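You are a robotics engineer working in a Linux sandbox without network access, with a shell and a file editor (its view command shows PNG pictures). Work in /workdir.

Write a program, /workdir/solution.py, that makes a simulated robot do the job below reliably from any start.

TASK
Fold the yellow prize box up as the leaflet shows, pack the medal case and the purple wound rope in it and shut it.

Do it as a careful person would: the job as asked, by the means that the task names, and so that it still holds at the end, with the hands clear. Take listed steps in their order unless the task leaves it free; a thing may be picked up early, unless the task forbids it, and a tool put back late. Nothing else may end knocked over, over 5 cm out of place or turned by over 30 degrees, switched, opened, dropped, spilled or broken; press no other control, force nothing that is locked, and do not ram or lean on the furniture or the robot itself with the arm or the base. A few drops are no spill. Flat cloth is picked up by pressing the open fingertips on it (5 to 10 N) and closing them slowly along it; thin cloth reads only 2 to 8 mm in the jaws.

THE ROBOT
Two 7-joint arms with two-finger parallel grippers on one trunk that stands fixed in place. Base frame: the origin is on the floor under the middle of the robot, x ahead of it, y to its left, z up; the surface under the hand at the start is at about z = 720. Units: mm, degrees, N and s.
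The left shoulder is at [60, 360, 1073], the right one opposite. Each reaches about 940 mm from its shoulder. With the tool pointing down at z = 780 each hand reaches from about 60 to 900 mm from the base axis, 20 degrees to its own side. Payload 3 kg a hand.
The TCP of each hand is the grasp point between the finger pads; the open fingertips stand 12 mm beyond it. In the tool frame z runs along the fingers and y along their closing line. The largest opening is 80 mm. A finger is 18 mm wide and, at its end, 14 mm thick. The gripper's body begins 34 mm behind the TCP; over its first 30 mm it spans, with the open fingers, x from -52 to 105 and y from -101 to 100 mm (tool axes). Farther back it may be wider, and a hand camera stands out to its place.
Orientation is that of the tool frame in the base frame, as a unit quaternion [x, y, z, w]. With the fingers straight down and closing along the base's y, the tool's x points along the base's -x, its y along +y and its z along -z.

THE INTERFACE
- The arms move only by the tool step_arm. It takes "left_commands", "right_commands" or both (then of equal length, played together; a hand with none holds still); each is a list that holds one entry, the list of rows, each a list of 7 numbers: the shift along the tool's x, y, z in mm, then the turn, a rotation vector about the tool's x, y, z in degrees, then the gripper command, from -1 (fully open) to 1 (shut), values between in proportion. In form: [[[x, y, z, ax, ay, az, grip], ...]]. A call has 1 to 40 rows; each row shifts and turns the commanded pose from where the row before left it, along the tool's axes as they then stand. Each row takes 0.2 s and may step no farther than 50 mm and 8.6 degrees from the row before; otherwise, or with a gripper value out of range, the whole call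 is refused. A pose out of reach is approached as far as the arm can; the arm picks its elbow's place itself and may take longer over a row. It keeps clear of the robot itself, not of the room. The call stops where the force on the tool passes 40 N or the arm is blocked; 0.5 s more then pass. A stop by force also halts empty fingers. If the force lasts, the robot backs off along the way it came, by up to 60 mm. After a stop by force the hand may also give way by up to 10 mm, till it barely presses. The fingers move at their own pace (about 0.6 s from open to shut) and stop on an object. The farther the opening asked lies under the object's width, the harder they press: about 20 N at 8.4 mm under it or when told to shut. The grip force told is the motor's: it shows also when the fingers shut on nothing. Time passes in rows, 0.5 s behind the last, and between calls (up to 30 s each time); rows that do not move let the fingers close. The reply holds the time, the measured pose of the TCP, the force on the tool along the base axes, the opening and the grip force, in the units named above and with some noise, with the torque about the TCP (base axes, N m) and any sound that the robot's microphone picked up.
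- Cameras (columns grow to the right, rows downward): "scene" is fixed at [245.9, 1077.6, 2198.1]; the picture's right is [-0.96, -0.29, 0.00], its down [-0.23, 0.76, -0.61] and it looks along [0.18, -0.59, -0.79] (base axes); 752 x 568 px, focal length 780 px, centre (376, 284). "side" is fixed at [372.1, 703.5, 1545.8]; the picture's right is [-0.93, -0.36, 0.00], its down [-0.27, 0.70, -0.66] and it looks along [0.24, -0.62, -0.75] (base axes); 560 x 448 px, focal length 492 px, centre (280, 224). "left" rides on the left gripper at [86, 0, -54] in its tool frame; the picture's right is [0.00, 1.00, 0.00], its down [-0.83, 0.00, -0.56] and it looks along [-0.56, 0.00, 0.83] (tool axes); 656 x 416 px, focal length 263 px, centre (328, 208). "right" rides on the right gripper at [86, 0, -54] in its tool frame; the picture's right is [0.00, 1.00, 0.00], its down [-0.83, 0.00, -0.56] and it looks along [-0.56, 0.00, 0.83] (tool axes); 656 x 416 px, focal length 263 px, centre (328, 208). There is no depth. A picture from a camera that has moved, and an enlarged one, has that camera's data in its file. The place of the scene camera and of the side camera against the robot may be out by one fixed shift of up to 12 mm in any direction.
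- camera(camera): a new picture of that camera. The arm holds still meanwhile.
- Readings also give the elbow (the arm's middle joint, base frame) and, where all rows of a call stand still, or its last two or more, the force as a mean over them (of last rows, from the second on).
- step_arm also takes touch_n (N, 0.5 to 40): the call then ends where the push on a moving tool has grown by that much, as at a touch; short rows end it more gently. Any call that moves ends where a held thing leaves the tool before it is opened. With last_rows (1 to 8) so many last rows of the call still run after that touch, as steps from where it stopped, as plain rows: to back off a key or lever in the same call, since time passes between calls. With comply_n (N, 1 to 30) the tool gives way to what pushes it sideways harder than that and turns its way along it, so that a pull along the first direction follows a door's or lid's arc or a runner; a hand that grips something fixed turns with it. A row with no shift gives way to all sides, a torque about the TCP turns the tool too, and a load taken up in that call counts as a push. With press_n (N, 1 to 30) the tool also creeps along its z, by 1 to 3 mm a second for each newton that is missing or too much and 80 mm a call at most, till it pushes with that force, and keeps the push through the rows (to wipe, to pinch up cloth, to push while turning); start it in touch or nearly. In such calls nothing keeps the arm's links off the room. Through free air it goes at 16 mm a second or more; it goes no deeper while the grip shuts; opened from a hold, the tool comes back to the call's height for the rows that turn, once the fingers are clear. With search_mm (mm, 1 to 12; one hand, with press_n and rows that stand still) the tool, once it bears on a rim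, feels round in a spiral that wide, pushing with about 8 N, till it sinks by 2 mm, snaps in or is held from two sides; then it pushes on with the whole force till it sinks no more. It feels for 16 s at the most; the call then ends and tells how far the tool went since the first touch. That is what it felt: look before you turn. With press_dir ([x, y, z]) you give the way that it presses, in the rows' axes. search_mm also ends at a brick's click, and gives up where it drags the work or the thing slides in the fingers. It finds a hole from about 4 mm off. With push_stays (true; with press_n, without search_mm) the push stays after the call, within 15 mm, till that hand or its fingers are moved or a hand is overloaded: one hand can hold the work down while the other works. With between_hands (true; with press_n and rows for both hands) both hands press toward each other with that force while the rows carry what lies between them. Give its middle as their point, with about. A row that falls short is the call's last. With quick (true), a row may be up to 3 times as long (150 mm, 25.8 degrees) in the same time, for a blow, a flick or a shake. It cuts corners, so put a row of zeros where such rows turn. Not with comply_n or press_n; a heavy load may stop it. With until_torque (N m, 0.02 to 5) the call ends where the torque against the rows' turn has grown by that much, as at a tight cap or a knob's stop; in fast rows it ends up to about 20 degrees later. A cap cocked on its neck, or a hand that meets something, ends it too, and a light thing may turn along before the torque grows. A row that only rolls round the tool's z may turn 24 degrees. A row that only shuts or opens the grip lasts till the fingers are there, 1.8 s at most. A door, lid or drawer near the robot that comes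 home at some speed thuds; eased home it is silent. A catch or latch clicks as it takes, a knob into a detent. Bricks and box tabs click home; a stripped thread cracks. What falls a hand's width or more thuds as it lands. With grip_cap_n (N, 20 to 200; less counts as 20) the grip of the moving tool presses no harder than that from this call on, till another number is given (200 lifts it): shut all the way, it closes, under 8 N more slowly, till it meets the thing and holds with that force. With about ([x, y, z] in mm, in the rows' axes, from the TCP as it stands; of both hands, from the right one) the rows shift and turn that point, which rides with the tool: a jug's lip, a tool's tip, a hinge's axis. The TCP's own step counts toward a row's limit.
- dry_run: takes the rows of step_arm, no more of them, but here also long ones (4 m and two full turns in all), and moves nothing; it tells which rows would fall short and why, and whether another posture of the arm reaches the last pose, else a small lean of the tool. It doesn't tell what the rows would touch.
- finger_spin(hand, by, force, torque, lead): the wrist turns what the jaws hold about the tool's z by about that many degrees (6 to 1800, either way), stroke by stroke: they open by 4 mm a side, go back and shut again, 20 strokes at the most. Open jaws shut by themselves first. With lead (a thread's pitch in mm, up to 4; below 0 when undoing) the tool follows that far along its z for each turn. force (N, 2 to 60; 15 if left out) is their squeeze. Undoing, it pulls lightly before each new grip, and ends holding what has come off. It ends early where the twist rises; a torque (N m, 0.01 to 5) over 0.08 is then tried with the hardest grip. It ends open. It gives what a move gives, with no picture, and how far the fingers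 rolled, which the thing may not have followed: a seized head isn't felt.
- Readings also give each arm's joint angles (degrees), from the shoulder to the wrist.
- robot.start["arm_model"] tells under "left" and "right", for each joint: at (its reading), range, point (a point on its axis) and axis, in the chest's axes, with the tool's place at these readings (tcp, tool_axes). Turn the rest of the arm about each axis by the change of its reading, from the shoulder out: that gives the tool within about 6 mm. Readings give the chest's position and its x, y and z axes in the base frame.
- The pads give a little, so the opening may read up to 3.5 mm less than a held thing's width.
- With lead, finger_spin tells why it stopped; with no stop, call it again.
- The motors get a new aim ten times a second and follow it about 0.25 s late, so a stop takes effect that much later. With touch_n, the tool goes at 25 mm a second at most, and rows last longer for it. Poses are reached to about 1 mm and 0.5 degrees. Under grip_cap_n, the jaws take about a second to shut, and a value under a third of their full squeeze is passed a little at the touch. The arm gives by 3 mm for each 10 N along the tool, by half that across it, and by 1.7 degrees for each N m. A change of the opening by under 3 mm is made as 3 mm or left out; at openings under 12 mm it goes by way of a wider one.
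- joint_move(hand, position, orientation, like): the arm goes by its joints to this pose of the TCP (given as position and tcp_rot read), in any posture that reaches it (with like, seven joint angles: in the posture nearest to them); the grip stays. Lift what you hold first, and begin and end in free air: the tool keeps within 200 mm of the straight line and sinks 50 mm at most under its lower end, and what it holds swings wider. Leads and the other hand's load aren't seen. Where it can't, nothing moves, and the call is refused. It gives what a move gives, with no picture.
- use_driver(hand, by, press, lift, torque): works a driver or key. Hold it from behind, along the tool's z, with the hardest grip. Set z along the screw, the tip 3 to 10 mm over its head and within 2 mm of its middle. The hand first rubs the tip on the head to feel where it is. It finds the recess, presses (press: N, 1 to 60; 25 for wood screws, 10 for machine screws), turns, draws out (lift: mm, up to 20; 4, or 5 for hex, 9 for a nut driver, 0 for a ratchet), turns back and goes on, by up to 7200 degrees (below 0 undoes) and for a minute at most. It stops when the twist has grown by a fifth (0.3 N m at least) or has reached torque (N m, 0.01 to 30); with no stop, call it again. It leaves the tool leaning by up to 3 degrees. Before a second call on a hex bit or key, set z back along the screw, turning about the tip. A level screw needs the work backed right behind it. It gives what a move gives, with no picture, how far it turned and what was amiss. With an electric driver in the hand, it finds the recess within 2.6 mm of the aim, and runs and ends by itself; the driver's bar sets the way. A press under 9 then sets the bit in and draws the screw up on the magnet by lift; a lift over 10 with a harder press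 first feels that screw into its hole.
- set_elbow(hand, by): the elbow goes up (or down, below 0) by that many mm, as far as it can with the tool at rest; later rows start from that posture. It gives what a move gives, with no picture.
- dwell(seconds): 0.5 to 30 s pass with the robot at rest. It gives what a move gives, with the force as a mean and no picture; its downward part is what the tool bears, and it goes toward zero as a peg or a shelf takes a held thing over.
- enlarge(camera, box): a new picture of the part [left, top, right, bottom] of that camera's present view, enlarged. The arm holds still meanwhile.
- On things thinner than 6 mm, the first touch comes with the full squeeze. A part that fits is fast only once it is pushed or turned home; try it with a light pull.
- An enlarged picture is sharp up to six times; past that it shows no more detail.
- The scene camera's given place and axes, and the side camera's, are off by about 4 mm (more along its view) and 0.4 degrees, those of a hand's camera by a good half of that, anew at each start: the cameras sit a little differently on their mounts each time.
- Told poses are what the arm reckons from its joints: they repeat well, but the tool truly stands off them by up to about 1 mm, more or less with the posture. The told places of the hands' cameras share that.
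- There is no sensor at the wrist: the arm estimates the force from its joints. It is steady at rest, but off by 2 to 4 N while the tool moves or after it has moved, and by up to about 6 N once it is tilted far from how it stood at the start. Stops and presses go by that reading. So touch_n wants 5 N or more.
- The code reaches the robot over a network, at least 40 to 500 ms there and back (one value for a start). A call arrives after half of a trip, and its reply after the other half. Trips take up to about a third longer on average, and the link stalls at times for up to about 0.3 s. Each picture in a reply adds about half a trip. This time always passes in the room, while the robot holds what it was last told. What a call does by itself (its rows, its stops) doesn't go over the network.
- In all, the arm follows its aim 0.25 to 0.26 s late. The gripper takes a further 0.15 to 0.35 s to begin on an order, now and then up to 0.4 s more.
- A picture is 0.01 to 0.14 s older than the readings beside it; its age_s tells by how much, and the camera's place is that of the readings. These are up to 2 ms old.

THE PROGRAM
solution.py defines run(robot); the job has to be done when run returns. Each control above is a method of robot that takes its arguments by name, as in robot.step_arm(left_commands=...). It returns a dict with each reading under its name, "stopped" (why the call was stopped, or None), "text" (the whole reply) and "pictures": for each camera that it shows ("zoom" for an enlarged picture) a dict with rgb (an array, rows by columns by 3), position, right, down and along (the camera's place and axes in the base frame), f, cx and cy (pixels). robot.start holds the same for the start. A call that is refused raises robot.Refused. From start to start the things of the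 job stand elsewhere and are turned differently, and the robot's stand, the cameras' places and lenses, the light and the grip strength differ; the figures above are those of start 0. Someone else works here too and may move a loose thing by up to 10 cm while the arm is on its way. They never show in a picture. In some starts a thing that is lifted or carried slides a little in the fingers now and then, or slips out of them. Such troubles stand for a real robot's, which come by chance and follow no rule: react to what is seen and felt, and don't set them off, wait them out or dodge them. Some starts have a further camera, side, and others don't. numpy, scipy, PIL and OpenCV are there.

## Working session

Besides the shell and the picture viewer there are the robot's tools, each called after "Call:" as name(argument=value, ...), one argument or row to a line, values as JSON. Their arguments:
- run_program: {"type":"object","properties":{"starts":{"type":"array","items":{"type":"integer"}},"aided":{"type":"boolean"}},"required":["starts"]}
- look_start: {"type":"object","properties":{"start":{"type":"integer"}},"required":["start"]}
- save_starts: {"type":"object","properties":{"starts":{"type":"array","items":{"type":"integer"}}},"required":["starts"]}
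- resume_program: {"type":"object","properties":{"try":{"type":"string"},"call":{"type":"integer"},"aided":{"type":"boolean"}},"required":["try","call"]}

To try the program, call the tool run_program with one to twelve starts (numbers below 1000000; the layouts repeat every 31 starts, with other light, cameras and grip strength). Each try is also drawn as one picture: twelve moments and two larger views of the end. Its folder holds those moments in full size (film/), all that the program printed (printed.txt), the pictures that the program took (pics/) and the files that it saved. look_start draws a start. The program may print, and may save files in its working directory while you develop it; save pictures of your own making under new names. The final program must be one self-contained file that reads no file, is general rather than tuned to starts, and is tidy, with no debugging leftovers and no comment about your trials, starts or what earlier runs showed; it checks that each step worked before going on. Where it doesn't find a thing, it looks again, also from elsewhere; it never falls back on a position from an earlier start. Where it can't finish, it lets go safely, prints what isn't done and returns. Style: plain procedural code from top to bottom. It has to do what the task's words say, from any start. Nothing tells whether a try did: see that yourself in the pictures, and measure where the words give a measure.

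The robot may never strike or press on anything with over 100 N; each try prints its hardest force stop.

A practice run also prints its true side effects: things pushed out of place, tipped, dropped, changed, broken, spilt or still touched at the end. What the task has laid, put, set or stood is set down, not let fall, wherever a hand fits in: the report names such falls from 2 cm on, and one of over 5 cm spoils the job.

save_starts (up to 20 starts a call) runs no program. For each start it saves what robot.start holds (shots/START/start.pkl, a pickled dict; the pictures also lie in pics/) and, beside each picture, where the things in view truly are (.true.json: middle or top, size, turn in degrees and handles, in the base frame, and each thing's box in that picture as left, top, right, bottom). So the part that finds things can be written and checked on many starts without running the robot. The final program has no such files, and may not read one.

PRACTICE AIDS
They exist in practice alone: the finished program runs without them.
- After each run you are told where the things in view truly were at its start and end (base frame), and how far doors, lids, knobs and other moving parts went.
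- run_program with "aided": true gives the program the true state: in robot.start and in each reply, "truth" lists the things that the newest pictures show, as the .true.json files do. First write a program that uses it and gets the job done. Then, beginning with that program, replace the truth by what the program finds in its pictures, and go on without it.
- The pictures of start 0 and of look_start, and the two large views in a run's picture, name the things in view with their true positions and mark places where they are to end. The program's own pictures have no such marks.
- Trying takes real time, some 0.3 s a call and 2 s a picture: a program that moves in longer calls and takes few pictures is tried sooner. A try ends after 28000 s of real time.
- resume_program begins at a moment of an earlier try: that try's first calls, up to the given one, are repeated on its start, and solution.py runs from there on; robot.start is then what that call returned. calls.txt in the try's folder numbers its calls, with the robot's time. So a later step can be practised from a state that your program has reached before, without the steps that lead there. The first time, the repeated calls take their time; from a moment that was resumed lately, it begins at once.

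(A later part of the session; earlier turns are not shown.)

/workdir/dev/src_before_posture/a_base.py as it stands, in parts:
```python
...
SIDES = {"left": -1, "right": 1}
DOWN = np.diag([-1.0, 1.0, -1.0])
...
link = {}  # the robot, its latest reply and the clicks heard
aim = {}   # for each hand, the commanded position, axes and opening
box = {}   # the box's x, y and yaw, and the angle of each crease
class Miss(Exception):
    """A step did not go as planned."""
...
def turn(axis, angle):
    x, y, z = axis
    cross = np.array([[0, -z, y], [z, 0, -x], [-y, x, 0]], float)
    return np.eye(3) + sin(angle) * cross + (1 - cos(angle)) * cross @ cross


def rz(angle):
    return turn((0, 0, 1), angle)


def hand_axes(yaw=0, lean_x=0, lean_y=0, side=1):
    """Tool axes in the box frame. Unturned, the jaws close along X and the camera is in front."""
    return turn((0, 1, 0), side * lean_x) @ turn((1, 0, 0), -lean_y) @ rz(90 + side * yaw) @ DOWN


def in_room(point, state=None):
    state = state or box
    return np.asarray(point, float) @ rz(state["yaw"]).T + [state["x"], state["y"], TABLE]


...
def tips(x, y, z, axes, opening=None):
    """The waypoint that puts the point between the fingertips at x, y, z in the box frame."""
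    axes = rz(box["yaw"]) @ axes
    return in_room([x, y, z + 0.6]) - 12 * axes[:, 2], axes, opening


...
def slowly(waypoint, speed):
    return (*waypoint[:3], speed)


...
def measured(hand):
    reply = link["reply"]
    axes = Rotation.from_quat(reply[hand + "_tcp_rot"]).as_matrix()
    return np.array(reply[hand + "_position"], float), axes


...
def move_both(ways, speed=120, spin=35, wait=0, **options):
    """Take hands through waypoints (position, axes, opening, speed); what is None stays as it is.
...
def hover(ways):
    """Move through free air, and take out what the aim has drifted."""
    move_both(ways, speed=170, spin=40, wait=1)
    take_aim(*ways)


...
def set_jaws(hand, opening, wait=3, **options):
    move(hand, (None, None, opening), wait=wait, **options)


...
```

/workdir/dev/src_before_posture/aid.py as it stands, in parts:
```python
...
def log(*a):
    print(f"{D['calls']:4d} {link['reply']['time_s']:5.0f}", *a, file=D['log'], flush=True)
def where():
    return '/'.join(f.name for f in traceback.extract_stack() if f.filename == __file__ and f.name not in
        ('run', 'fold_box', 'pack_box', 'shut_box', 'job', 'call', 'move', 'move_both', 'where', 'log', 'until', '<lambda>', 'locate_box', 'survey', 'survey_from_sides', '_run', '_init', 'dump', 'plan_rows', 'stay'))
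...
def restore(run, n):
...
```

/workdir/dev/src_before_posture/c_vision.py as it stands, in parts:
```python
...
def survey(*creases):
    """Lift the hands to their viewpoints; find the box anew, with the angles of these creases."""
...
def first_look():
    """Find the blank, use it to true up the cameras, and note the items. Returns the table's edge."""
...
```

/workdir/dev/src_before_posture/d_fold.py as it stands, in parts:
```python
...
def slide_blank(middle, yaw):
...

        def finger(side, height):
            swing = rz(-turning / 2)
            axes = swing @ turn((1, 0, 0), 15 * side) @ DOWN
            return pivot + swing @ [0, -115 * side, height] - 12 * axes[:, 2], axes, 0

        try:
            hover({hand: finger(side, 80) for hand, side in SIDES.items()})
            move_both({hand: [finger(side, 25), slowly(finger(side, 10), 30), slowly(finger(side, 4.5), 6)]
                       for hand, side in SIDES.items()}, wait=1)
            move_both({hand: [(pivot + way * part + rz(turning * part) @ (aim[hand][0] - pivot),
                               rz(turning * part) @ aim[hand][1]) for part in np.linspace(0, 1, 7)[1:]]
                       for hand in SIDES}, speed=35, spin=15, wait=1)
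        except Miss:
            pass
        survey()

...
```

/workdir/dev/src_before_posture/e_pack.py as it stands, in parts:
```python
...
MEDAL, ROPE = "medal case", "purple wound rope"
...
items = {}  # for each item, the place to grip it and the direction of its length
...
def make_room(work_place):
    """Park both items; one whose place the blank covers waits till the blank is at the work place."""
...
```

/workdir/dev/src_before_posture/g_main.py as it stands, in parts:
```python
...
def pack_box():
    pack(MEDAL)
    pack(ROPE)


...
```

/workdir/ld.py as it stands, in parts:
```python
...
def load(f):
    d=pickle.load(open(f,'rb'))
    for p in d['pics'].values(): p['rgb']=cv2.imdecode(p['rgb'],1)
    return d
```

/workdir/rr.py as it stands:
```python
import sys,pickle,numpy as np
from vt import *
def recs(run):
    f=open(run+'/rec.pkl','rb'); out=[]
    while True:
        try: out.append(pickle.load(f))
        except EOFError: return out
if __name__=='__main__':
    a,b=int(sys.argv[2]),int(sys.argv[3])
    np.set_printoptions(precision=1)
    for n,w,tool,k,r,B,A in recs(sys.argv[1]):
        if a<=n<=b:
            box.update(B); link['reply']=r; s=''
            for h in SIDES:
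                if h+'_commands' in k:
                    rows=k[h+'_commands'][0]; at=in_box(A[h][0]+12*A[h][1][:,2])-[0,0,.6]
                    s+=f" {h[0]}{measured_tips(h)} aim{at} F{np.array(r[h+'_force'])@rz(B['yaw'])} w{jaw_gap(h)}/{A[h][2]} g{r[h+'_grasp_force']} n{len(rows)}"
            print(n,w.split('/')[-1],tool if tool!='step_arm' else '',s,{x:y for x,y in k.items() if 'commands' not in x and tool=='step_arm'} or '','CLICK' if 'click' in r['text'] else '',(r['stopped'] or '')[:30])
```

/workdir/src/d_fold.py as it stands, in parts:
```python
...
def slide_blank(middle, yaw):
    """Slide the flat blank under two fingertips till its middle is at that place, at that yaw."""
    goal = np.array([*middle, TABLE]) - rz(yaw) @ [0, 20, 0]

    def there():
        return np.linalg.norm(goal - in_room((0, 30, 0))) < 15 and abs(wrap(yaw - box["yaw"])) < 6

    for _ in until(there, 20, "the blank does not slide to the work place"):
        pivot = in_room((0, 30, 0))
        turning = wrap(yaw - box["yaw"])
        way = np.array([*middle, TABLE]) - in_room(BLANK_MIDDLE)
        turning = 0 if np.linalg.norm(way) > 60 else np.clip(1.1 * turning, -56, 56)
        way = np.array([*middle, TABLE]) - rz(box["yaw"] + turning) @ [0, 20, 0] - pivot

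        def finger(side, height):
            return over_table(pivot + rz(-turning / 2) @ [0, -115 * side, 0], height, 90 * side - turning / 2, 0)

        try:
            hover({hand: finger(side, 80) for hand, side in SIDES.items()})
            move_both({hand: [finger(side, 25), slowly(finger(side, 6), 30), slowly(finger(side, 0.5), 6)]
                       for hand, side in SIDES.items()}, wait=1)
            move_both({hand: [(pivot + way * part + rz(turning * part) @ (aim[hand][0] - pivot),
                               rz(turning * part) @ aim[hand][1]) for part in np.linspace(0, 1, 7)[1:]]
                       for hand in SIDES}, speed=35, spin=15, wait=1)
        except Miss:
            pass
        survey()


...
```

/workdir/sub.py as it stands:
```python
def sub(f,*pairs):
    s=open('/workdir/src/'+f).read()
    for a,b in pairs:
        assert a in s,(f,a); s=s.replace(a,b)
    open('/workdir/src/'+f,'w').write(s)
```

```bash
cd /workdir; cp dev/src_before_posture/d_fold.py src/d_fold.py
cat > src/t1.py <<'E'
def job(robot):
    first_look()
    survey()
    def slide(way, turning, depth, speed, spin):
        pivot = in_room((0, 30, 0)); way = np.array([*way, 0.])
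        def finger(side, height):
            swing = rz(-turning / 2)
            axes = swing @ turn((1, 0, 0), 15 * side) @ DOWN
            return pivot + swing @ [0, -115 * side, height] - 12 * axes[:, 2], axes, 0
        before = dict(box); ok = 'ok'
        try:
            hover({hand: finger(side, 80) for hand, side in SIDES.items()})
            move_both({hand: [finger(side, 25), slowly(finger(side, 10), 30), slowly(finger(side, depth), 6)]
                       for hand, side in SIDES.items()}, wait=2)
            f = [link['reply'][h + '_force'][2] for h in SIDES]
            move_both({hand: [(pivot + way * part + rz(turning * part) @ (aim[hand][0] - pivot),
                               rz(turning * part) @ aim[hand][1]) for part in np.linspace(0, 1, 7)[1:]]
                       for hand in SIDES}, speed=speed, spin=spin, wait=1)
        except Miss as e:
            ok = 'STOP ' + str(e)[11:28]
        survey()
        log('RES', depth, speed, way[:2], turning, f, ok, (in_room((0, 30, 0)) - pivot)[:2], round(box['yaw'] - before['yaw']))
    for depth, speed, spin in ((4.5, 35, 15), (4.5, 15, 7), (5.3, 35, 15), (5.3, 15, 7), (4.5, 70, 30)):
        slide((-20, 70), 0, depth, speed, spin)
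        slide((0, 0), -25, depth, speed, spin)
        slide((0, 0), 25, depth, speed, spin)
        slide((20, -70), 0, depth, speed, spin)
E
./b src/aid.py src/cmp.py src/t1.py
```

```text
(no output)
```

Call:
run_program(
  starts=[149],
  aided=true,
)

```text
start 149: the program ran to its end; ended at 393 s after 200 calls; force stops 4, the hardest at 40 N; side effects: none; picture: runs/116_start149/film.png
truly, at the start (base frame, mm): yellow prize box middle [539.0, -126.0, 721.0], turned 59.0 degrees; medal case middle [729.0, -274.0, 728.0], turned -102.0 degrees; yellow prize box inside top [535.0, -124.0, 723.0], turned 59.0 degrees; purple wound rope middle [626.0, 304.0, 736.0], turned 81.0 degrees; yellow prize box left inner wall middle [430.0, -306.0, 721.0], turned to 0.0 degrees (shut 90.0, open 0.0); yellow prize box left wall top middle [448.0, -275.0, 721.0], turned to 0.0 degrees (shut 90.0, open 0.0); yellow prize box left outer wall middle [468.0, -243.0, 721.0], turned to -0.0 degrees (shut 90.0, open 0.0); yellow prize box left back ear middle [399.0, -187.0, 721.0], turned to 0.0 degrees (shut 90.0, open 0.0); yellow prize box left front ear middle [549.0, -278.0, 721.0], turned to -0.0 degrees (shut 90.0, open 0.0); yellow prize box left lid wing middle [327.0, -135.0, 721.0], turned to 0.0 degrees (shut 90.0, open 0.0); yellow prize box back wall middle [462.0, -80.0, 721.0], turned to -0.0 degrees (shut 90.0, open 0.0); yellow prize box front wall middle [614.0, -172.0, 721.0], turned to 0.0 degrees (shut 90.0, open 0.0); yellow prize box right inner wall middle [648.0, 53.0, 721.0], turned to 0.0 degrees (shut 90.0, open 0.0); yellow prize box lid middle [388.0, -35.0, 721.0], turned to -0.0 degrees (shut 90.0, open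 0.0); yellow prize box right wall top middle [629.0, 22.0, 721.0], turned to 0.0 degrees (shut 90.0, open 0.0); yellow prize box right back ear middle [528.0, 26.0, 721.0], turned to 0.0 degrees (shut 90.0, open 0.0)
truly, at the end (base frame, mm): yellow prize box middle [595.0, -207.0, 722.0], turned 42.0 degrees; medal case middle [754.0, -306.0, 728.0], turned -91.0 degrees; yellow prize box inside top [592.0, -204.0, 723.0], turned 42.0 degrees; purple wound rope middle [626.0, 304.0, 736.0], turned 81.0 degrees; yellow prize box left outer wall middle [492.0, -298.0, 722.0], turned to 0.0 degrees (shut 90.0, open 0.0); yellow prize box left wall top middle [465.0, -323.0, 722.0], turned to -0.0 degrees (shut 90.0, open 0.0); yellow prize box left front ear middle [560.0, -355.0, 722.0], turned to 0.2 degrees (shut 90.0, open 0.0); yellow prize box left inner wall middle [438.0, -347.0, 722.0], turned to -0.0 degrees (shut 90.0, open 0.0); yellow prize box right lid wing middle [565.0, 2.0, 722.0], turned to 0.6 degrees (shut 90.0, open 0.0); yellow prize box tuck flap middle [422.0, -13.0, 722.0], turned to 0.2 degrees (shut 90.0, open 0.0); yellow prize box left back ear middle [443.0, -224.0, 722.0], turned to 0.4 degrees (shut 90.0, open 0.0); yellow prize box lid middle [477.0, -75.0, 722.0], turned to 0.1 degrees (shut 90.0, open 0.0); yellow prize box front wall middle [654.0, -273.0, 722.0], turned to 0.0 degrees (shut 90.0, open 0.0); yellow prize box right back ear middle [629.0, -59.0, 722.0], turned to 0.9 degrees (shut 90.0, open 0.0); yellow prize box back wall middle [535.0, -140.0, 722.0], turned to -0.0 degrees (shut 90.0, open 0.0); yellow prize box left lid wing middle [390.0, -153.0, 722.0], turned to 0.6 degrees (shut 90.0, open 0.0)
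truly, parts that move: yellow prize box left inner wall turns from 90 (shut) to 0 (open) degrees: 0 at the start, 0 to 0 on the way, -0 at the end; yellow prize box left wall top turns from 90 (shut) to 0 (open) degrees: 0 at the start, 0 to 0 on the way, -0 at the end; yellow prize box left outer wall turns from 90 (shut) to 0 (open) degrees: -0 at the start, -0 to -0 on the way, 0 at the end; yellow prize box left back ear turns from 90 (shut) to 0 (open) degrees: 0 at the start, 0 to 0.4 on the way, 0.4 at the end; yellow prize box left front ear turns from 90 (shut) to 0 (open) degrees: -0 at the start, -0 to 0.2 on the way, 0.2 at the end; yellow prize box left lid wing turns from 90 (shut) to 0 (open) degrees: 0 at the start, 0 to 0.6 on the way, 0.6 at the end; yellow prize box back wall turns from 90 (shut) to 0 (open) degrees: -0 at the start, -0.1 to -0 on the way, -0 at the end; yellow prize box front wall turns from 90 (shut) to 0 (open) degrees: 0 at the start, 0 to 0.1 on the way, 0 at the end
```

```bash
cd /workdir; grep -h -E "RES|END|FAIL|Trace" runs/116_*/log.txt | cut -c1-150
```

```text
  29    39 RES 4.5 35 [-20.  70.] 0 [7.1, 5.0] STOP row 3 (right hand [-1.5  7.2] 0
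  38    59 RES 4.5 35 [0. 0.] -25 [8.1, 4.1] ok [ 6.6 -2.6] -19
  47    75 RES 4.5 35 [0. 0.] 25 [6.9, 3.1] STOP row 2 (right hand [-1.1 -0.2] 2
  56    92 RES 4.5 35 [ 20. -70.] 0 [5.2, 3.6] ok [ 19.9 -60.8] 0
  65   111 RES 4.5 15 [-20.  70.] 0 [7.4, 3.7] STOP row 20 (left hand [-7.7 36.3] 1
  74   132 RES 4.5 15 [0. 0.] -25 [6.7, 3.8] ok [ 9.3 -2.3] -19
  83   152 RES 4.5 15 [0. 0.] 25 [6.3, 4.1] ok [-5.9 -1.9] 18
  92   173 RES 4.5 15 [ 20. -70.] 0 [7.5, 4.0] ok [ 21.6 -65.6] 0
 101   191 RES 5.3 35 [-20.  70.] 0 [4.3, 2.5] ok [-9.5 53.7] 2
 110   209 RES 5.3 35 [0. 0.] -25 [4.7, 0.9] ok [ 9.9 -2.8] -16
 119   227 RES 5.3 35 [0. 0.] 25 [5.0, -0.6] ok [-11.8  -2.1] 14
 128   244 RES 5.3 35 [ 20. -70.] 0 [4.6, 0.6] ok [ 18.2 -54.9] 0
 137   265 RES 5.3 15 [-20.  70.] 0 [3.3, 1.2] ok [-12.6  62.8] 2
 146   286 RES 5.3 15 [0. 0.] -25 [4.5, 0.2] ok [13.4 -3.2] -17
 155   306 RES 5.3 15 [0. 0.] 25 [3.7, 1.1] ok [-10.  -3.] 16
 164   327 RES 5.3 15 [ 20. -70.] 0 [5.0, -0.7] ok [ 20. -58.] 0
 173   343 RES 4.5 70 [-20.  70.] 0 [8.7, 1.4] ok [-12.1  59.3] 2
 182   360 RES 4.5 70 [0. 0.] -25 [5.4, 3.9] ok [ 7.5 -1.9] -18
 191   377 RES 4.5 70 [0. 0.] 25 [6.3, 3.6] ok [-4.7 -1.5] 16
 200   392 RES 4.5 70 [ 20. -70.] 0 [6.3, 5.4] STOP row 5 (left hand) [ 11.8 -32.5] 0
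 200   392 END
```

```bash
cd /workdir; python3 - <<'E'
from sub import sub
sub('d_fold.py',
("""                       for hand, side in SIDES.items()}, wait=1)
            move_both({hand: [(pivot""","""                       for hand, side in SIDES.items()}, wait=2)
            move_both({hand: shifted(hand, z=measured(hand)[0][2] - aim[hand][0][2] - 1) for hand in SIDES})
            move_both({hand: [(pivot"""),
("slowly(finger(side, 4.5), 6)","slowly(finger(side, 4), 6)"),
)
E
cat > src/t1.py <<'E'
_shifted = shifted
def shifted(hand, x=0, y=0, z=0):
    if where().endswith('slide_blank/<dictcomp>/shifted') or where().endswith('slide_blank/shifted'): log('ease', hand, round(z, 1), link['reply'][hand + '_force'][2])
    return _shifted(hand, x, y, z)
def job(robot):
    table_edge = first_look()
    work_place = (max(480, table_edge + 120), 60)
    make_room(work_place)
    slide_blank(work_place, 0)
E
./b src/aid.py src/cmp.py src/t1.py
```

```text
(no output)
```

Call:
run_program(
  starts=[149,152,128,139],
  aided=true,
)

```text
start 149: the program ran to its end; ended at 212 s after 117 calls; force stops 2, the hardest at 40 N; side effects: none; picture: runs/117_start149/film.png
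truly, at the start (base frame, mm): yellow prize box middle [539.0, -126.0, 721.0], turned 59.0 degrees; medal case middle [729.0, -274.0, 728.0], turned -102.0 degrees; yellow prize box inside top [535.0, -124.0, 723.0], turned 59.0 degrees; purple wound rope middle [626.0, 304.0, 736.0], turned 81.0 degrees; yellow prize box left inner wall middle [430.0, -306.0, 721.0], turned to 0.0 degrees (shut 90.0, open 0.0); yellow prize box left wall top middle [448.0, -275.0, 721.0], turned to 0.0 degrees (shut 90.0, open 0.0); yellow prize box left outer wall middle [468.0, -243.0, 721.0], turned to -0.0 degrees (shut 90.0, open 0.0); yellow prize box left back ear middle [399.0, -187.0, 721.0], turned to 0.0 degrees (shut 90.0, open 0.0); yellow prize box left front ear middle [549.0, -278.0, 721.0], turned to -0.0 degrees (shut 90.0, open 0.0); yellow prize box left lid wing middle [327.0, -135.0, 721.0], turned to 0.0 degrees (shut 90.0, open 0.0); yellow prize box back wall middle [462.0, -80.0, 721.0], turned to -0.0 degrees (shut 90.0, open 0.0); yellow prize box front wall middle [614.0, -172.0, 721.0], turned to 0.0 degrees (shut 90.0, open 0.0); yellow prize box right inner wall middle [648.0, 53.0, 721.0], turned to 0.0 degrees (shut 90.0, open 0.0); yellow prize box lid middle [388.0, -35.0, 721.0], turned to -0.0 degrees (shut 90.0, open 0.0); yellow prize box right wall top middle [629.0, 22.0, 721.0], turned to 0.0 degrees (shut 90.0, open 0.0); yellow prize box right back ear middle [528.0, 26.0, 721.0], turned to 0.0 degrees (shut 90.0, open 0.0)
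truly, at the end (base frame, mm): yellow prize box middle [487.0, 9.0, 722.0], turned 3.0 degrees; medal case middle [600.0, -309.0, 728.0], turned -90.0 degrees; yellow prize box inside top [486.0, 13.0, 723.0], turned 3.0 degrees; purple wound rope middle [605.0, 405.0, 736.0], turned 90.0 degrees; yellow prize box tuck flap middle [474.0, 269.0, 722.0], turned to 0.1 degrees (shut 90.0, open 0.0); yellow prize box front wall middle [491.0, -80.0, 722.0], turned to -0.0 degrees (shut 90.0, open 0.0); yellow prize box lid middle [478.0, 185.0, 722.0], turned to -0.0 degrees (shut 90.0, open 0.0); yellow prize box left front ear middle [367.0, -85.0, 722.0], turned to 0.1 degrees (shut 90.0, open 0.0); yellow prize box left lid wing middle [361.0, 179.0, 722.0], turned to 0.2 degrees (shut 90.0, open 0.0); yellow prize box right lid wing middle [594.0, 191.0, 722.0], turned to 0.3 degrees (shut 90.0, open 0.0); yellow prize box back wall middle [482.0, 98.0, 722.0], turned to -0.0 degrees (shut 90.0, open 0.0); yellow prize box right front ear middle [615.0, -72.0, 722.0], turned to 0.0 degrees (shut 90.0, open 0.0); yellow prize box left outer wall middle [350.0, 2.0, 722.0], turned to 0.0 degrees (shut 90.0, open 0.0); yellow prize box left back ear middle [358.0, 90.0, 722.0], turned to 0.2 degrees (shut 90.0, open 0.0); yellow prize box left wall top middle [313.0, 0.0, 722.0], turned to 0.1 degrees (shut 90.0, open 0.0); yellow prize box right back ear middle [607.0, 103.0, 722.0], turned to 0.2 degrees (shut 90.0, open 0.0)
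truly, parts that move: yellow prize box left inner wall turns from 90 (shut) to 0 (open) degrees: 0 at the start, 0 to 0 on the way, 0 at the end; yellow prize box left wall top turns from 90 (shut) to 0 (open) degrees: 0 at the start, 0 to 0.1 on the way, 0.1 at the end; yellow prize box left outer wall turns from 90 (shut) to 0 (open) degrees: -0 at the start, -0 to -0 on the way, 0 at the end; yellow prize box left back ear turns from 90 (shut) to 0 (open) degrees: 0 at the start, 0 to 0.2 on the way, 0.2 at the end; yellow prize box left front ear turns from 90 (shut) to 0 (open) degrees: -0 at the start, -0 to 0.1 on the way, 0.1 at the end; yellow prize box left lid wing turns from 90 (shut) to 0 (open) degrees: 0 at the start, 0 to 0.2 on the way, 0.2 at the end; yellow prize box back wall turns from 90 (shut) to 0 (open) degrees: -0 at the start, -0 to -0 on the way, -0 at the end; yellow prize box front wall turns from 90 (shut) to 0 (open) degrees: 0 at the start, 0 to 0.1 on the way, -0 at the end

start 152: the program ran to its end; ended at 160 s after 88 calls; force stops 1, the hardest at 40 N; side effects: none; picture: runs/117_start152/film.png
truly, at the start (base frame, mm): yellow prize box middle [558.0, -127.0, 721.0], turned -61.0 degrees; medal case middle [734.0, -419.0, 728.0], turned -99.0 degrees; yellow prize box inside top [561.0, -125.0, 723.0], turned -61.0 degrees; purple wound rope middle [555.0, 286.0, 736.0], turned -73.0 degrees; yellow prize box left back ear middle [574.0, 24.0, 721.0], turned to 0.0 degrees (shut 90.0, open 0.0); yellow prize box left lid wing middle [655.0, 61.0, 721.0], turned to 0.0 degrees (shut 90.0, open 0.0); yellow prize box right front ear middle [542.0, -279.0, 721.0], turned to -0.0 degrees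 (shut 90.0, open 0.0); yellow prize box left inner wall middle [456.0, 56.0, 721.0], turned to 0.0 degrees (shut 90.0, open 0.0); yellow prize box right inner wall middle [660.0, -311.0, 721.0], turned to 0.0 degrees (shut 90.0, open 0.0); yellow prize box left wall top middle [473.0, 25.0, 721.0], turned to 0.0 degrees (shut 90.0, open 0.0); yellow prize box right wall top middle [643.0, -279.0, 721.0], turned to 0.0 degrees (shut 90.0, open 0.0); yellow prize box left outer wall middle [491.0, -8.0, 721.0], turned to -0.0 degrees (shut 90.0, open 0.0); yellow prize box right outer wall middle [625.0, -247.0, 721.0], turned to -0.0 degrees (shut 90.0, open 0.0); yellow prize box lid middle [712.0, -41.0, 721.0], turned to -0.0 degrees (shut 90.0, open 0.0); yellow prize box back wall middle [636.0, -84.0, 721.0], turned to -0.0 degrees (shut 90.0, open 0.0); yellow prize box front wall middle [480.0, -170.0, 721.0], turned to 0.0 degrees (shut 90.0, open 0.0)
truly, at the end (base frame, mm): yellow prize box middle [510.0, 10.0, 722.0], turned -6.0 degrees; medal case middle [734.0, -419.0, 728.0], turned -99.0 degrees; yellow prize box inside top [511.0, 14.0, 723.0], turned -6.0 degrees; purple wound rope middle [615.0, 406.0, 736.0], turned -90.0 degrees; yellow prize box tuck flap middle [537.0, 269.0, 722.0], turned to 0.1 degrees (shut 90.0, open 0.0); yellow prize box front wall middle [501.0, -78.0, 722.0], turned to 0.0 degrees (shut 90.0, open 0.0); yellow prize box lid middle [528.0, 186.0, 721.0], turned to 0.0 degrees (shut 90.0, open 0.0); yellow prize box left lid wing middle [412.0, 198.0, 722.0], turned to 0.3 degrees (shut 90.0, open 0.0); yellow prize box left front ear middle [378.0, -64.0, 722.0], turned to 0.1 degrees (shut 90.0, open 0.0); yellow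 prize box right front ear middle [625.0, -89.0, 722.0], turned to 0.1 degrees (shut 90.0, open 0.0); yellow prize box back wall middle [519.0, 99.0, 722.0], turned to -0.0 degrees (shut 90.0, open 0.0); yellow prize box left back ear middle [395.0, 110.0, 722.0], turned to 0.2 degrees (shut 90.0, open 0.0); yellow prize box right lid wing middle [644.0, 174.0, 722.0], turned to 0.2 degrees (shut 90.0, open 0.0); yellow prize box left outer wall middle [374.0, 24.0, 721.0], turned to -0.2 degrees (shut 90.0, open 0.0); yellow prize box right outer wall middle [647.0, -3.0, 722.0], turned to 0.0 degrees (shut 90.0, open 0.0); yellow prize box left wall top middle [337.0, 28.0, 721.0], turned to -0.0 degrees (shut 90.0, open 0.0)
truly, parts that move: yellow prize box left back ear turns from 90 (shut) to 0 (open) degrees: 0 at the start, 0 to 0.2 on the way, 0.2 at the end; yellow prize box left lid wing turns from 90 (shut) to 0 (open) degrees: 0 at the start, 0 to 0.3 on the way, 0.3 at the end; yellow prize box right front ear turns from 90 (shut) to 0 (open) degrees: -0 at the start, -0 to 0.1 on the way, 0.1 at the end; yellow prize box left inner wall turns from 90 (shut) to 0 (open) degrees: 0 at the start, 0 to 0 on the way, -0 at the end; yellow prize box right inner wall turns from 90 (shut) to 0 (open) degrees: 0 at the start, 0 to 0 on the way, 0 at the end; yellow prize box left wall top turns from 90 (shut) to 0 (open) degrees: 0 at the start, 0 to 0 on the way, -0 at the end; yellow prize box right wall top turns from 90 (shut) to 0 (open) degrees: 0 at the start, 0 to 0 on the way, 0 at the end; yellow prize box left outer wall turns from 90 (shut) to 0 (open) degrees: -0 at the start, -0.2 to -0 on the way, -0.2 at the end

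start 128: the program ran to its end; ended at 179 s after 107 calls; force stops 0; side effects: none; picture: runs/117_start128/film.png
truly, at the start (base frame, mm): yellow prize box middle [597.0, 123.0, 721.0], turned -69.0 degrees; medal case middle [560.0, -224.0, 728.0], turned 50.0 degrees; yellow prize box inside top [601.0, 125.0, 723.0], turned -69.0 degrees; purple wound rope middle [585.0, 512.0, 736.0], turned -64.0 degrees; yellow prize box right front ear middle [561.0, -25.0, 721.0], turned to -0.0 degrees (shut 90.0, open 0.0); yellow prize box front wall middle [515.0, 91.0, 721.0], turned to 0.0 degrees (shut 90.0, open 0.0); yellow prize box right outer wall middle [647.0, -4.0, 721.0], turned to -0.0 degrees (shut 90.0, open 0.0); yellow prize box right wall top middle [661.0, -39.0, 721.0], turned to 0.0 degrees (shut 90.0, open 0.0); yellow prize box right inner wall middle [674.0, -72.0, 721.0], turned to 0.0 degrees (shut 90.0, open 0.0); yellow prize box left inner wall middle [521.0, 319.0, 721.0], turned to 0.0 degrees (shut 90.0, open 0.0); yellow prize box left wall top middle [534.0, 285.0, 721.0], turned to 0.0 degrees (shut 90.0, open 0.0); yellow prize box left front ear middle [470.0, 207.0, 721.0], turned to -0.0 degrees (shut 90.0, open 0.0); yellow prize box left outer wall middle [547.0, 251.0, 721.0], turned to -0.0 degrees (shut 90.0, open 0.0); yellow prize box right back ear middle [724.0, 39.0, 721.0], turned to 0.0 degrees (shut 90.0, open 0.0); yellow prize box back wall middle [680.0, 156.0, 721.0], turned to -0.0 degrees (shut 90.0, open 0.0); yellow prize box left back ear middle [633.0, 271.0, 721.0], turned to 0.0 degrees (shut 90.0, open 0.0)
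truly, at the end (base frame, mm): yellow prize box middle [515.0, 11.0, 722.0], turned -4.0 degrees; medal case middle [601.0, -310.0, 728.0], turned 90.0 degrees; yellow prize box inside top [515.0, 15.0, 723.0], turned -4.0 degrees; purple wound rope middle [618.0, 406.0, 736.0], turned -90.0 degrees; yellow prize box tuck flap middle [531.0, 270.0, 722.0], turned to 0.1 degrees (shut 90.0, open 0.0); yellow prize box front wall middle [510.0, -78.0, 722.0], turned to 0.0 degrees (shut 90.0, open 0.0); yellow prize box lid middle [526.0, 187.0, 721.0], turned to 0.0 degrees (shut 90.0, open 0.0); yellow prize box left lid wing middle [410.0, 194.0, 722.0], turned to 0.2 degrees (shut 90.0, open 0.0); yellow prize box left front ear middle [385.0, -69.0, 722.0], turned to 0.0 degrees (shut 90.0, open 0.0); yellow prize box right front ear middle [634.0, -84.0, 722.0], turned to 0.1 degrees (shut 90.0, open 0.0); yellow prize box back wall middle [521.0, 100.0, 722.0], turned to -0.0 degrees (shut 90.0, open 0.0); yellow prize box left back ear middle [396.0, 106.0, 722.0], turned to 0.3 degrees (shut 90.0, open 0.0); yellow prize box right lid wing middle [643.0, 179.0, 722.0], turned to 0.1 degrees (shut 90.0, open 0.0); yellow prize box left outer wall middle [378.0, 19.0, 722.0], turned to -0.0 degrees (shut 90.0, open 0.0); yellow prize box left wall top middle [342.0, 21.0, 722.0], turned to 0.0 degrees (shut 90.0, open 0.0); yellow prize box right outer wall middle [652.0, 2.0, 722.0], turned to 0.0 degrees (shut 90.0, open 0.0)
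truly, parts that move: yellow prize box right front ear turns from 90 (shut) to 0 (open) degrees: -0 at the start, -0 to 0.1 on the way, 0.1 at the end; yellow prize box front wall turns from 90 (shut) to 0 (open) degrees: 0 at the start, 0 to 0.2 on the way, 0 at the end; yellow prize box right outer wall turns from 90 (shut) to 0 (open) degrees: -0 at the start, -0 to -0 on the way, 0 at the end; yellow prize box right wall top turns from 90 (shut) to 0 (open) degrees: 0 at the start, 0 to 0 on the way, 0 at the end; yellow prize box right inner wall turns from 90 (shut) to 0 (open) degrees: 0 at the start, 0 to 0 on the way, -0 at the end; yellow prize box left inner wall turns from 90 (shut) to 0 (open) degrees: 0 at the start, 0 to 0 on the way, 0 at the end; yellow prize box left wall top turns from 90 (shut) to 0 (open) degrees: 0 at the start, 0 to 0.1 on the way, 0 at the end; yellow prize box left front ear turns from 90 (shut) to 0 (open) degrees: -0 at the start, -0 to -0 on the way, 0 at the end

start 139: the program ran to its end; ended at 195 s after 107 calls; force stops 0; side effects: none; picture: runs/117_start139/film.png
truly, at the start (base frame, mm): yellow prize box middle [460.0, -30.0, 721.0], turned -72.0 degrees; medal case middle [626.0, -230.0, 728.0], turned 151.0 degrees; yellow prize box inside top [464.0, -29.0, 723.0], turned -72.0 degrees; purple wound rope middle [554.0, 301.0, 736.0], turned 87.0 degrees; yellow prize box left lid wing middle [591.0, 136.0, 721.0], turned to 0.0 degrees (shut 90.0, open 0.0); yellow prize box left back ear middle [504.0, 116.0, 721.0], turned to 0.0 degrees (shut 90.0, open 0.0); yellow prize box right inner wall middle [526.0, -229.0, 721.0], turned to 0.0 degrees (shut 90.0, open 0.0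); yellow prize box right wall top middle [515.0, -195.0, 721.0], turned to 0.0 degrees (shut 90.0, open 0.0); yellow prize box left inner wall middle [394.0, 170.0, 721.0], turned to 0.0 degrees (shut 90.0, open 0.0); yellow prize box left wall top middle [406.0, 135.0, 721.0], turned to 0.0 degrees (shut 90.0, open 0.0); yellow prize box right outer wall middle [503.0, -160.0, 721.0], turned to -0.0 degrees (shut 90.0, open 0.0); yellow prize box left outer wall middle [417.0, 100.0, 721.0], turned to -0.0 degrees (shut 90.0, open 0.0); yellow prize box right front ear middle [416.0, -176.0, 721.0], turned to -0.0 degrees (shut 90.0, open 0.0); yellow prize box lid middle [628.0, 26.0, 721.0], turned to -0.0 degrees (shut 90.0, open 0.0); yellow prize box tuck flap middle [707.0, 52.0, 721.0], turned to -0.0 degrees (shut 90.0, open 0.0); yellow prize box right back ear middle [583.0, -121.0, 721.0], turned to 0.0 degrees (shut 90.0, open 0.0)
truly, at the end (base frame, mm): yellow prize box middle [470.0, 11.0, 722.0], turned -4.0 degrees; medal case middle [599.0, -311.0, 728.0], turned 90.0 degrees; yellow prize box inside top [471.0, 15.0, 723.0], turned -4.0 degrees; purple wound rope middle [605.0, 405.0, 736.0], turned 91.0 degrees; yellow prize box tuck flap middle [490.0, 270.0, 722.0], turned to 0.1 degrees (shut 90.0, open 0.0); yellow prize box front wall middle [464.0, -78.0, 722.0], turned to 0.0 degrees (shut 90.0, open 0.0); yellow prize box lid middle [484.0, 187.0, 721.0], turned to 0.0 degrees (shut 90.0, open 0.0); yellow prize box left lid wing middle [367.0, 196.0, 722.0], turned to 0.2 degrees (shut 90.0, open 0.0); yellow prize box left front ear middle [339.0, -67.0, 722.0], turned to 0.1 degrees (shut 90.0, open 0.0); yellow prize box right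 front ear middle [588.0, -86.0, 722.0], turned to 0.1 degrees (shut 90.0, open 0.0); yellow prize box back wall middle [477.0, 100.0, 722.0], turned to -0.0 degrees (shut 90.0, open 0.0); yellow prize box left back ear middle [353.0, 108.0, 722.0], turned to 0.2 degrees (shut 90.0, open 0.0); yellow prize box right lid wing middle [600.0, 178.0, 722.0], turned to 0.1 degrees (shut 90.0, open 0.0); yellow prize box left outer wall middle [334.0, 21.0, 722.0], turned to 0.0 degrees (shut 90.0, open 0.0); yellow prize box left wall top middle [297.0, 24.0, 722.0], turned to 0.1 degrees (shut 90.0, open 0.0); yellow prize box right outer wall middle [607.0, 0.0, 722.0], turned to 0.0 degrees (shut 90.0, open 0.0)
truly, parts that move: yellow prize box left lid wing turns from 90 (shut) to 0 (open) degrees: 0 at the start, 0 to 0.2 on the way, 0.2 at the end; yellow prize box left back ear turns from 90 (shut) to 0 (open) degrees: 0 at the start, 0 to 0.2 on the way, 0.2 at the end; yellow prize box right inner wall turns from 90 (shut) to 0 (open) degrees: 0 at the start, 0 to 0 on the way, -0 at the end; yellow prize box right wall top turns from 90 (shut) to 0 (open) degrees: 0 at the start, 0 to 0.1 on the way, 0.1 at the end; yellow prize box left inner wall turns from 90 (shut) to 0 (open) degrees: 0 at the start, 0 to 0 on the way, 0 at the end; yellow prize box left wall top turns from 90 (shut) to 0 (open) degrees: 0 at the start, 0 to 0.1 on the way, 0.1 at the end; yellow prize box right outer wall turns from 90 (shut) to 0 (open) degrees: -0 at the start, -0 to -0 on the way, 0 at the end; yellow prize box left outer wall turns from 90 (shut) to 0 (open) degrees: -0 at the start, -0.1 to -0 on the way, 0 at the end
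```

```bash
cd /workdir; for d in runs/117_*; do echo == $d; grep -E "ease|slide_blank|END|FAIL|Trace" $d/log.txt | grep -v '>>' | awk '/ease/{printf "%s %s/%s ", substr($4,1,1),$5,$6; next}{print substr($0,1,70)}'; done
```

```text
== runs/117_start128
l 1.2/4.7 r 1.1/3.6   41    64 d4 make_room/slide_blank (517,59,-71)  0.98 err(-0.4,-0.4,-
l 1.2/5.5 r 1.0/3.2   51    82 d5 make_room/slide_blank (483,45,-70)  0.96 err(-0.6,-0.3,-
l 1.1/7.5 r 0.9/5.5   77   129 d9 slide_blank (497,19,-30)  0.97 err(-0.7,-0.1,-0.1)  
l 1.1/7.6 r 1.1/4.1   87   147 d10 slide_blank (502,11,-13)  0.97 err(-0.9,-0.2,-0.1)  
l 1.2/6.1 r 1.1/3.8   97   163 d11 slide_blank (506,11,-7)  0.97 err(-1.3,-0.1,-0.0)  
l 1.1/6.2 r 1.1/3.3  107   179 d12 slide_blank (514,11,-4)  0.97 err(-1.1,-0.1,-0.1)  
 107   179 END
== runs/117_start139
l 1.3/5.7 r 1.2/5.1   41    65 d4 make_room/slide_blank (444,32,-72)  0.98 err(-0.0,-1.0,-
l 0.9/5.8 r 1.2/3.8   51    82 d5 make_room/slide_blank (435,43,-71)  0.97 err(-0.0,-0.5,-
l 1.4/6.3 r 1.2/6.3   77   134 d9 slide_blank (452,20,-35)  0.96 err(-0.1,-0.1,-0.2)  
l 1.1/5.8 r 1.2/6.2   87   156 d10 slide_blank (458,10,-15)  0.97 err(-0.2,-0.4,-0.2)  
l 1.1/6.3 r 1.2/7.4   97   177 d11 slide_blank (461,10,-9)  0.97 err(-0.6,-0.3,-0.2)  
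l 1.0/5.9 r 0.8/8.7  107   194 d12 slide_blank (470,11,-5)  0.97 err(-0.8,-0.1,-0.2)  
 107   194 END
== runs/117_start149
l 2.2/8.0 r 1.3/3.2   35    57    MISS make_room/slide_blank stopped in row 7 (right hand)
  41    64 d4 make_room/slide_blank (540,-97,59)  0.97 err(0.7,-0.4,-0
l 2.1/9.2 r 1.2/4.3   45    76    MISS make_room/slide_blank stopped in row 17 (right hand
  51    83 d5 make_room/slide_blank (537,-18,62)  0.97 err(1.1,-0.1,-0
l 2.2/7.3 r 1.3/2.9   61   102 d6 make_room/slide_blank (530,24,61)  0.95 err(0.8,0.3,-0.0
l 1.7/8.1 r 1.5/4.5   87   155 d10 slide_blank (526,4,26)  0.96 err(1.0,0.4,-0.1)  
l 1.8/8.6 r 1.4/3.8   97   176 d11 slide_blank (508,6,12)  0.98 err(1.2,0.3,-0.1)  
l 1.6/7.5 r 1.3/4.2  107   194 d12 slide_blank (498,10,6)  0.99 err(1.1,0.5,-0.1)  
l 1.8/8.5 r 1.1/5.1  117   211 d13 slide_blank (488,10,3)  0.98 err(1.0,0.8,-0.2)  
 117   211 END
== runs/117_start152
l 1.3/7.4 r 0.9/8.9   41    70 d4 make_room/slide_blank (512,-1,-62)  0.98 err(0.4,-0.2,-0
l 1.1/9.1 r 1.4/5.2   51    89 d5 make_room/slide_blank (484,31,-60)  0.97 err(0.2,0.2,0.0
l 1.0/7.7 r 1.1/8.5   62   112    MISS slide_blank stopped in row 22 (right hand): the for
  68   122 d8 slide_blank (502,17,-27)  0.97 err(-0.2,0.5,-0.0)  
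l 1.1/8.4 r 1.2/4.9   78   141 d9 slide_blank (505,11,-13)  0.97 err(-0.3,0.5,-0.0)  
l 1.2/8.2 r 1.2/6.8   88   159 d10 slide_blank (510,11,-6)  0.97 err(-0.4,0.7,-0.1)  
  88   159 END
```

```bash
cd /workdir; ./lg runs/113_start147 | grep -E "pack|build_side_wall " | cut -c1-140; python3 rr.py runs/113_start147 296 345 | cut -c1-150
```

```text
 294   602 d25 build_side_wall (440,44,-89) bw86 0.97 err(0.2,0.9,0.0) lfe!93 
 323   662 d27 build_side_wall (538,43,-90) bw89 0.98 err(0.1,-0.0,-0.2)  
 325   666 d28 pack/find_item/note_item medal [ 600. -310.] 0 err[-0.4 -0.4] 0.2 z728.0 tilt0
 339   694 d29 pack (537,43,-90) bw89 0.97 err(-0.0,0.3,-0.1)  
 341   698 d30 pack/find_item/note_item medal [533.  44.] 0 err[-2.  -0.9] 0.1 z731.0 tilt0
 341   698 packed medal True [ 0.4 -6.4 11. ] 90 0
 344   704 d31 pack/find_item/note_item purpl [611. 407.] -1 err[-0.7  0.6] -0.2 z736.0 tilt0
 359   736 d32 pack (537,43,-90) bw89 0.96 err(-0.3,0.1,-0.1)  
 361   739 d33 pack/find_item/note_item purpl [538.  44.] -91 err[-1.1  2.3] -1.0 z756.0 tilt0
 361   739 packed purpl True [ 5.2 -1.1 36. ] 0 0
296 feel_down   r[100.1  -4.3  32.3] aim[100.  -5.  32.] F[ 1.6 -1.5 -0.8] w36.3/36 g0.1 n4 {'touch_n': 12}  
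297 pinch   r[99.9 -4.3 32.3] aim[100.  -5.  32.] F[ 1.4 -1.6 -0.7] w9.2/0 g42.1 n7 {'grip_cap_n': 200}  
298 hold_right_wall   r[101.7  95.8  33.1] aim[101.1  94.8  32. ] F[-0.3  0.9 -2.5] w9.2/0 g41.9 n9   
299 hover   l[-197.3  -12.3  319.4] aim[-197.3  -12.6  320. ] F[0.2 0.3 0.9] w79.9/80 g0.1 n4   
301 hover   l[-278.    -6.    84.1] aim[-278.1   -5.    84.1] F[ 0.1 -0.6  0.8] w50.0/50 g0.1 n12   
302 roll_side_wall   l[-278.6   -4.7   28.8] aim[-278.4   -5.    27.9] F[ 1.5 -1.   1.2] w50.0/50 g0.0 n3   
303 roll_side_wall   l[-138.1   -4.4  112. ] aim[-138.1   -5.   111.5] F[ 0.4 -0.5 -0.1] w49.8/50 g0.1 n16   
304 roll_side_wall   l[-83.8  -4.2  66.6] aim[-83.9  -5.   65.8] F[1.8 0.4 3.1] w50.1/50 g0.2 n10   
305 roll_side_wall   l[-89.3  -4.8  29.2] aim[-90.  -5.  28.] F[ 0.6 -0.5  4. ] w50.3/50 g0.7 n5   
306 roll_side_wall   l[-89.2  -4.8  28.8] aim[-90.  -5.  28.] F[ 0.7 -1.1  1.6] w36.3/36 g0.2 n3   
307 set_jaws   r[99.1 -3.7 32.8] aim[98.8 -4.8 32. ] F[ 0.7  0.2 -1.4] w30.2/30 g0.2 n4   
308 withdraw   r[200.5 -20.  150.5] aim[200. -20. 150.] F[ 0.5  0.9 -2.1] w30.2/30 g0.0 n8   
309 latch_side_wall   l[-89.5  -5.   29.5] aim[-90.  -5.  29.] F[-0.5 -0.4  0.7] w36.4/36 g1.4 n8   
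310 latch_side_wall   l[-101.5   -3.8   31.4] aim[-103.   -5.   29.] F[ 1.1 -1.1  4. ] w11.6/0 g41.3 n10 {'grip_cap_n': 200}  
311 latch_side_wall   l[-99.4  -4.   31.1] aim[-100.   -5.   27.] F[-0.9 -0.1  7.3] w8.8/0 g29.8 n4   
312 set_jaws   l[-99.4  -4.   31.1] aim[-100.   -5.   27.] F[-0.8  0.1  0.6] w8.8/6.5 g29.5 n4   
313 latch_side_wall   l[-98.   -1.8  23.6] aim[-100.    -5.    31.1] F[-1.4 -3.2 25.2] w9.2/6.5 g18.2 n13 {'press_n': 26} CLICK 
314 latch_side_wall   l[-99.3  -4.6  23.1] aim[-100.    -5.    23.6] F[ 0.3 -1.4 27.5] w9.4/6.5 g18.4 n13 {'press_n': 26}  
315 latch_side_wall   l[-100.8   -8.3   23.9] aim[-99.3  -4.6  23.1] F[ 1.  -0.4  2.5] w9.4/6.5 g18.8 n7 {'press_n': 2}  
316 set_jaws   l[-101.    -8.4   23.5] aim[-100.8   -8.3   23.9] F[ 1.3 -0.5  1.7] w30.4/30 g0.0 n4   
317 withdraw   l[-200.8  -19.3  148.7] aim[-200.  -20.  150.] F[0.6 0.6 0.8] w30.4/30 g0.1 n9   
318 hover   l[-200.1  -20.   257.8] aim[-200.8  -19.3  257.4] F[ 0.3 -0.7  0.2] w30.4/30 g0.1 n5 r[200.4 -19.8 257.6] aim[200.6 -19.5 257.4] F[ 0.9 -0
319 hover   l[-197.4  -14.1  319.5] aim[-197.1  -14.1  320. ] F[ 0.1 -1.2 -0.2] w79.9/80 g0.0 n11 r[197.4 -15.2 319.8] aim[196.8 -15.4 320. ] F[ 0.   
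320 change_posture joint_move    
321 change_posture joint_move    
324 hover   r[353.2  62.3 150.2] aim[352.6  62.2 150. ] F[ 0.4  1.9 -1.6] w79.9/80 g0.1 n11   
326 hover   r[352.1  62.7  59.8] aim[352.7  62.2  60. ] F[ 0.4  0.7 -2.1] w79.9/80 g0.0 n4   
327 grip_across   r[352.7  62.    5.2] aim[352.7  62.2   5. ] F[-1.2  0.4 -1.5] w79.9/80 g0.1 n3 {'touch_n': 8}  
328 set_jaws   r[352.5  62.4   5.3] aim[352.7  62.2   5. ] F[-1.   0.  -1.2] w51.1/0 g41.8 n7 {'grip_cap_n': 200}  
329 pack   r[ 0.2 -5.6 91.6] aim[-0. -8. 92.] F[-1.1  0.7 -1.9] w51.1/0 g42.4 n21   
330 pack   r[-0.4 -5.8 18.8] aim[ 0. -8. 15.] F[-0.5  1.5 -2.5] w51.1/0 g42.5 n16 {'touch_n': 6}  stopped in row 16 (right hand)
331 set_jaws   r[-0.3 -5.8 18.8] aim[-0.4 -5.8 18.8] F[-0.1  1.2 -2.6] w79.9/80 g0.0 n5   
332 hover   r[  0.1  -5.6 107.2] aim[ -0.3  -5.8 107.4] F[ 0.2  0.1 -0.9] w79.9/80 g0.1 n4   
333 pack   r[  0.3 -36.  107.4] aim[  0.1 -35.6 107.2] F[-0.3  0.5 -1. ] w79.9/80 g0.0 n2   
334 hover   r[  0.3 -36.2 257.5] aim[  0.3 -36.  257.4] F[-0.6  1.  -1.8] w79.9/80 g0.1 n6   
335 hover   l[-196.3  -14.7  319.8] aim[-197.   -14.3  320. ] F[ 0.2 -1.8  1.8] w79.9/80 g0.1 n12 r[196.9 -14.9 319.5] aim[196.9 -15.1 320. ] F[-0.2  
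336 change_posture joint_move    
337 change_posture joint_move    
340 hover   r[  1.1  -0.1 248. ] aim[  0.5   0.1 250. ] F[-0.8 -0.3 -0.1] w79.9/80 g0.1 n12   
342 hover   r[196.8 -15.6 321.6] aim[196.8 -15.4 320. ] F[-0.7 -1.3 -1.2] w79.9/80 g0.1 n12   
343 hover   l[-364.2   74.8  150.6] aim[-363.2   75.3  150. ] F[ 0.3 -1.7  1.2] w79.9/80 g0.0 n12   
345 hover   l[-318.1   74.8   60.6] aim[-319.1   74.1   60. ] F[-0.5 -0.8  1.2] w79.9/80 g0.0 n13   
```

```bash
cd /workdir; cat > src/t1.py <<'E'
_move = move
def move(hand, way, **o):
    if where() == 'pack' and isinstance(way, list) and len(way) == 4 and DROPS[hand]:
        x = DROPS[hand].pop(0)
        _move(hand, way[:3] + [tips(x * SIDES[hand], -35, 92, hand_axes())])
        set_jaws(hand, 80, wait=4); set_jaws(hand, 0, wait=4)
        raise Miss('dropped on purpose')
    return _move(hand, way, **o)
def job(robot):
    restore('113_start147', 323); box.update(pickle.load(open('/workdir/runs/113_start147/d027.pkl','rb'))['found'])
    items.update({MEDAL: (np.array([600., -310]), 0), ROPE: (np.array([610., 405]), 0)})
    pack_box()
DROPS = {'right': [150], 'left': [150]}
E
./b src/aid.py src/cmp.py src/t1.py
```

```text
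(no output)
```

Call:
resume_program(
  try="113_start147",
  call=323,
  aided=true,
)

```text
start 147: the program ran to its end; ended at 775 s after 76 calls; force stops 0; side effects: pz medal was dropped, not set down; medal case was let fall 9 cm into its place; picture: runs/118_start147/film.png
truly, at the start (base frame, mm): yellow prize box middle [469.0, -86.0, 721.0], turned -97.0 degrees; medal case middle [515.0, -404.0, 728.0], turned -7.0 degrees; yellow prize box inside top [473.0, -86.0, 723.0], turned -97.0 degrees; purple wound rope middle [712.0, 203.0, 736.0], turned -144.0 degrees; yellow prize box left inner wall middle [496.0, 123.0, 721.0], turned to 0.0 degrees (shut 90.0, open 0.0); yellow prize box left wall top middle [491.0, 87.0, 721.0], turned to 0.0 degrees (shut 90.0, open 0.0); yellow prize box right inner wall middle [442.0, -294.0, 721.0], turned to 0.0 degrees (shut 90.0, open 0.0); yellow prize box right wall top middle [447.0, -258.0, 721.0], turned to 0.0 degrees (shut 90.0, open 0.0); yellow prize box left outer wall middle [486.0, 50.0, 721.0], turned to -0.0 degrees (shut 90.0, open 0.0); yellow prize box right outer wall middle [451.0, -222.0, 721.0], turned to -0.0 degrees (shut 90.0, open 0.0); yellow prize box left back ear middle [572.0, 27.0, 721.0], turned to 0.0 degrees (shut 90.0, open 0.0); yellow prize box right front ear middle [366.0, -198.0, 721.0], turned to -0.0 degrees (shut 90.0, open 0.0); yellow prize box right back ear middle [540.0, -220.0, 721.0], turned to 0.0 degrees (shut 90.0, open 0.0); yellow prize box left lid wing middle [659.0, 8.0, 721.0], turned to 0.0 degrees (shut 90.0, open 0.0); yellow prize box left front ear middle [398.0, 49.0, 721.0], turned to -0.0 degrees (shut 90.0,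 open 0.0); yellow prize box right lid wing middle [629.0, -224.0, 721.0], turned to 0.0 degrees (shut 90.0, open 0.0)
truly, at the end (base frame, mm): yellow prize box middle [536.0, 51.0, 721.0], turned -90.0 degrees; medal case middle [501.0, -107.0, 728.0], turned 90.0 degrees; yellow prize box inside top [540.0, 51.0, 723.0], turned -90.0 degrees; purple wound rope middle [617.0, 406.0, 736.0], turned -91.0 degrees; yellow prize box left lid wing middle [592.0, 168.0, 842.0], turned to 0.3 degrees (shut 90.0, open 0.0); yellow prize box right lid wing middle [594.0, -65.0, 842.0], turned to 0.3 degrees (shut 90.0, open 0.0); yellow prize box tuck flap middle [594.0, 51.0, 926.0], turned to 0.0 degrees (shut 90.0, open 0.0); yellow prize box left wall top middle [536.0, 151.0, 789.0], turned to 89.6 degrees (shut 90.0, open 0.0); yellow prize box right wall top middle [537.0, -49.0, 788.0], turned to 92.9 degrees (shut 90.0, open 0.0); yellow prize box lid middle [593.0, 51.0, 842.0], turned to 0.1 degrees (shut 90.0, open 0.0); yellow prize box left outer wall middle [536.0, 155.0, 755.0], turned to 89.6 degrees (shut 90.0, open 0.0); yellow prize box left inner wall middle [536.0, 147.0, 756.0], turned to 89.8 degrees (shut 90.0, open 0.0); yellow prize box right outer wall middle [537.0, -52.0, 755.0], turned to 89.6 degrees (shut 90.0, open 0.0); yellow prize box left front ear middle [505.0, 151.0, 754.0], turned to 89.5 degrees (shut 90.0, open 0.0); yellow prize box right inner wall middle [537.0, -45.0, 755.0], turned to 86.5 degrees (shut 90.0, open 0.0); yellow prize box right front ear middle [506.0, -49.0, 754.0], turned to 89.5 degrees (shut 90.0, open 0.0)
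truly, parts that move: yellow prize box left inner wall turns from 90 (shut) to 0 (open) degrees: 0 at the start, 0 to 118.8 on the way, 89.8 at the end; yellow prize box left wall top turns from 90 (shut) to 0 (open) degrees: 0 at the start, 0 to 98.1 on the way, 89.6 at the end; yellow prize box right inner wall turns from 90 (shut) to 0 (open) degrees: 0 at the start, -0.1 to 118.7 on the way, 86.5 at the end; yellow prize box right wall top turns from 90 (shut) to 0 (open) degrees: 0 at the start, 0 to 97.7 on the way, 92.9 at the end; yellow prize box left outer wall turns from 90 (shut) to 0 (open) degrees: -0 at the start, -0 to 90.4 on the way, 89.6 at the end; yellow prize box right outer wall turns from 90 (shut) to 0 (open) degrees: -0 at the start, -0 to 90.4 on the way, 89.6 at the end; yellow prize box left back ear turns from 90 (shut) to 0 (open) degrees: 0 at the start, 0 to 157.5 on the way, 89.5 at the end; yellow prize box right front ear turns from 90 (shut) to 0 (open) degrees: -0 at the start, -36 to 160.1 on the way, 89.5 at the end
FAILED the medal case is not in the box
```

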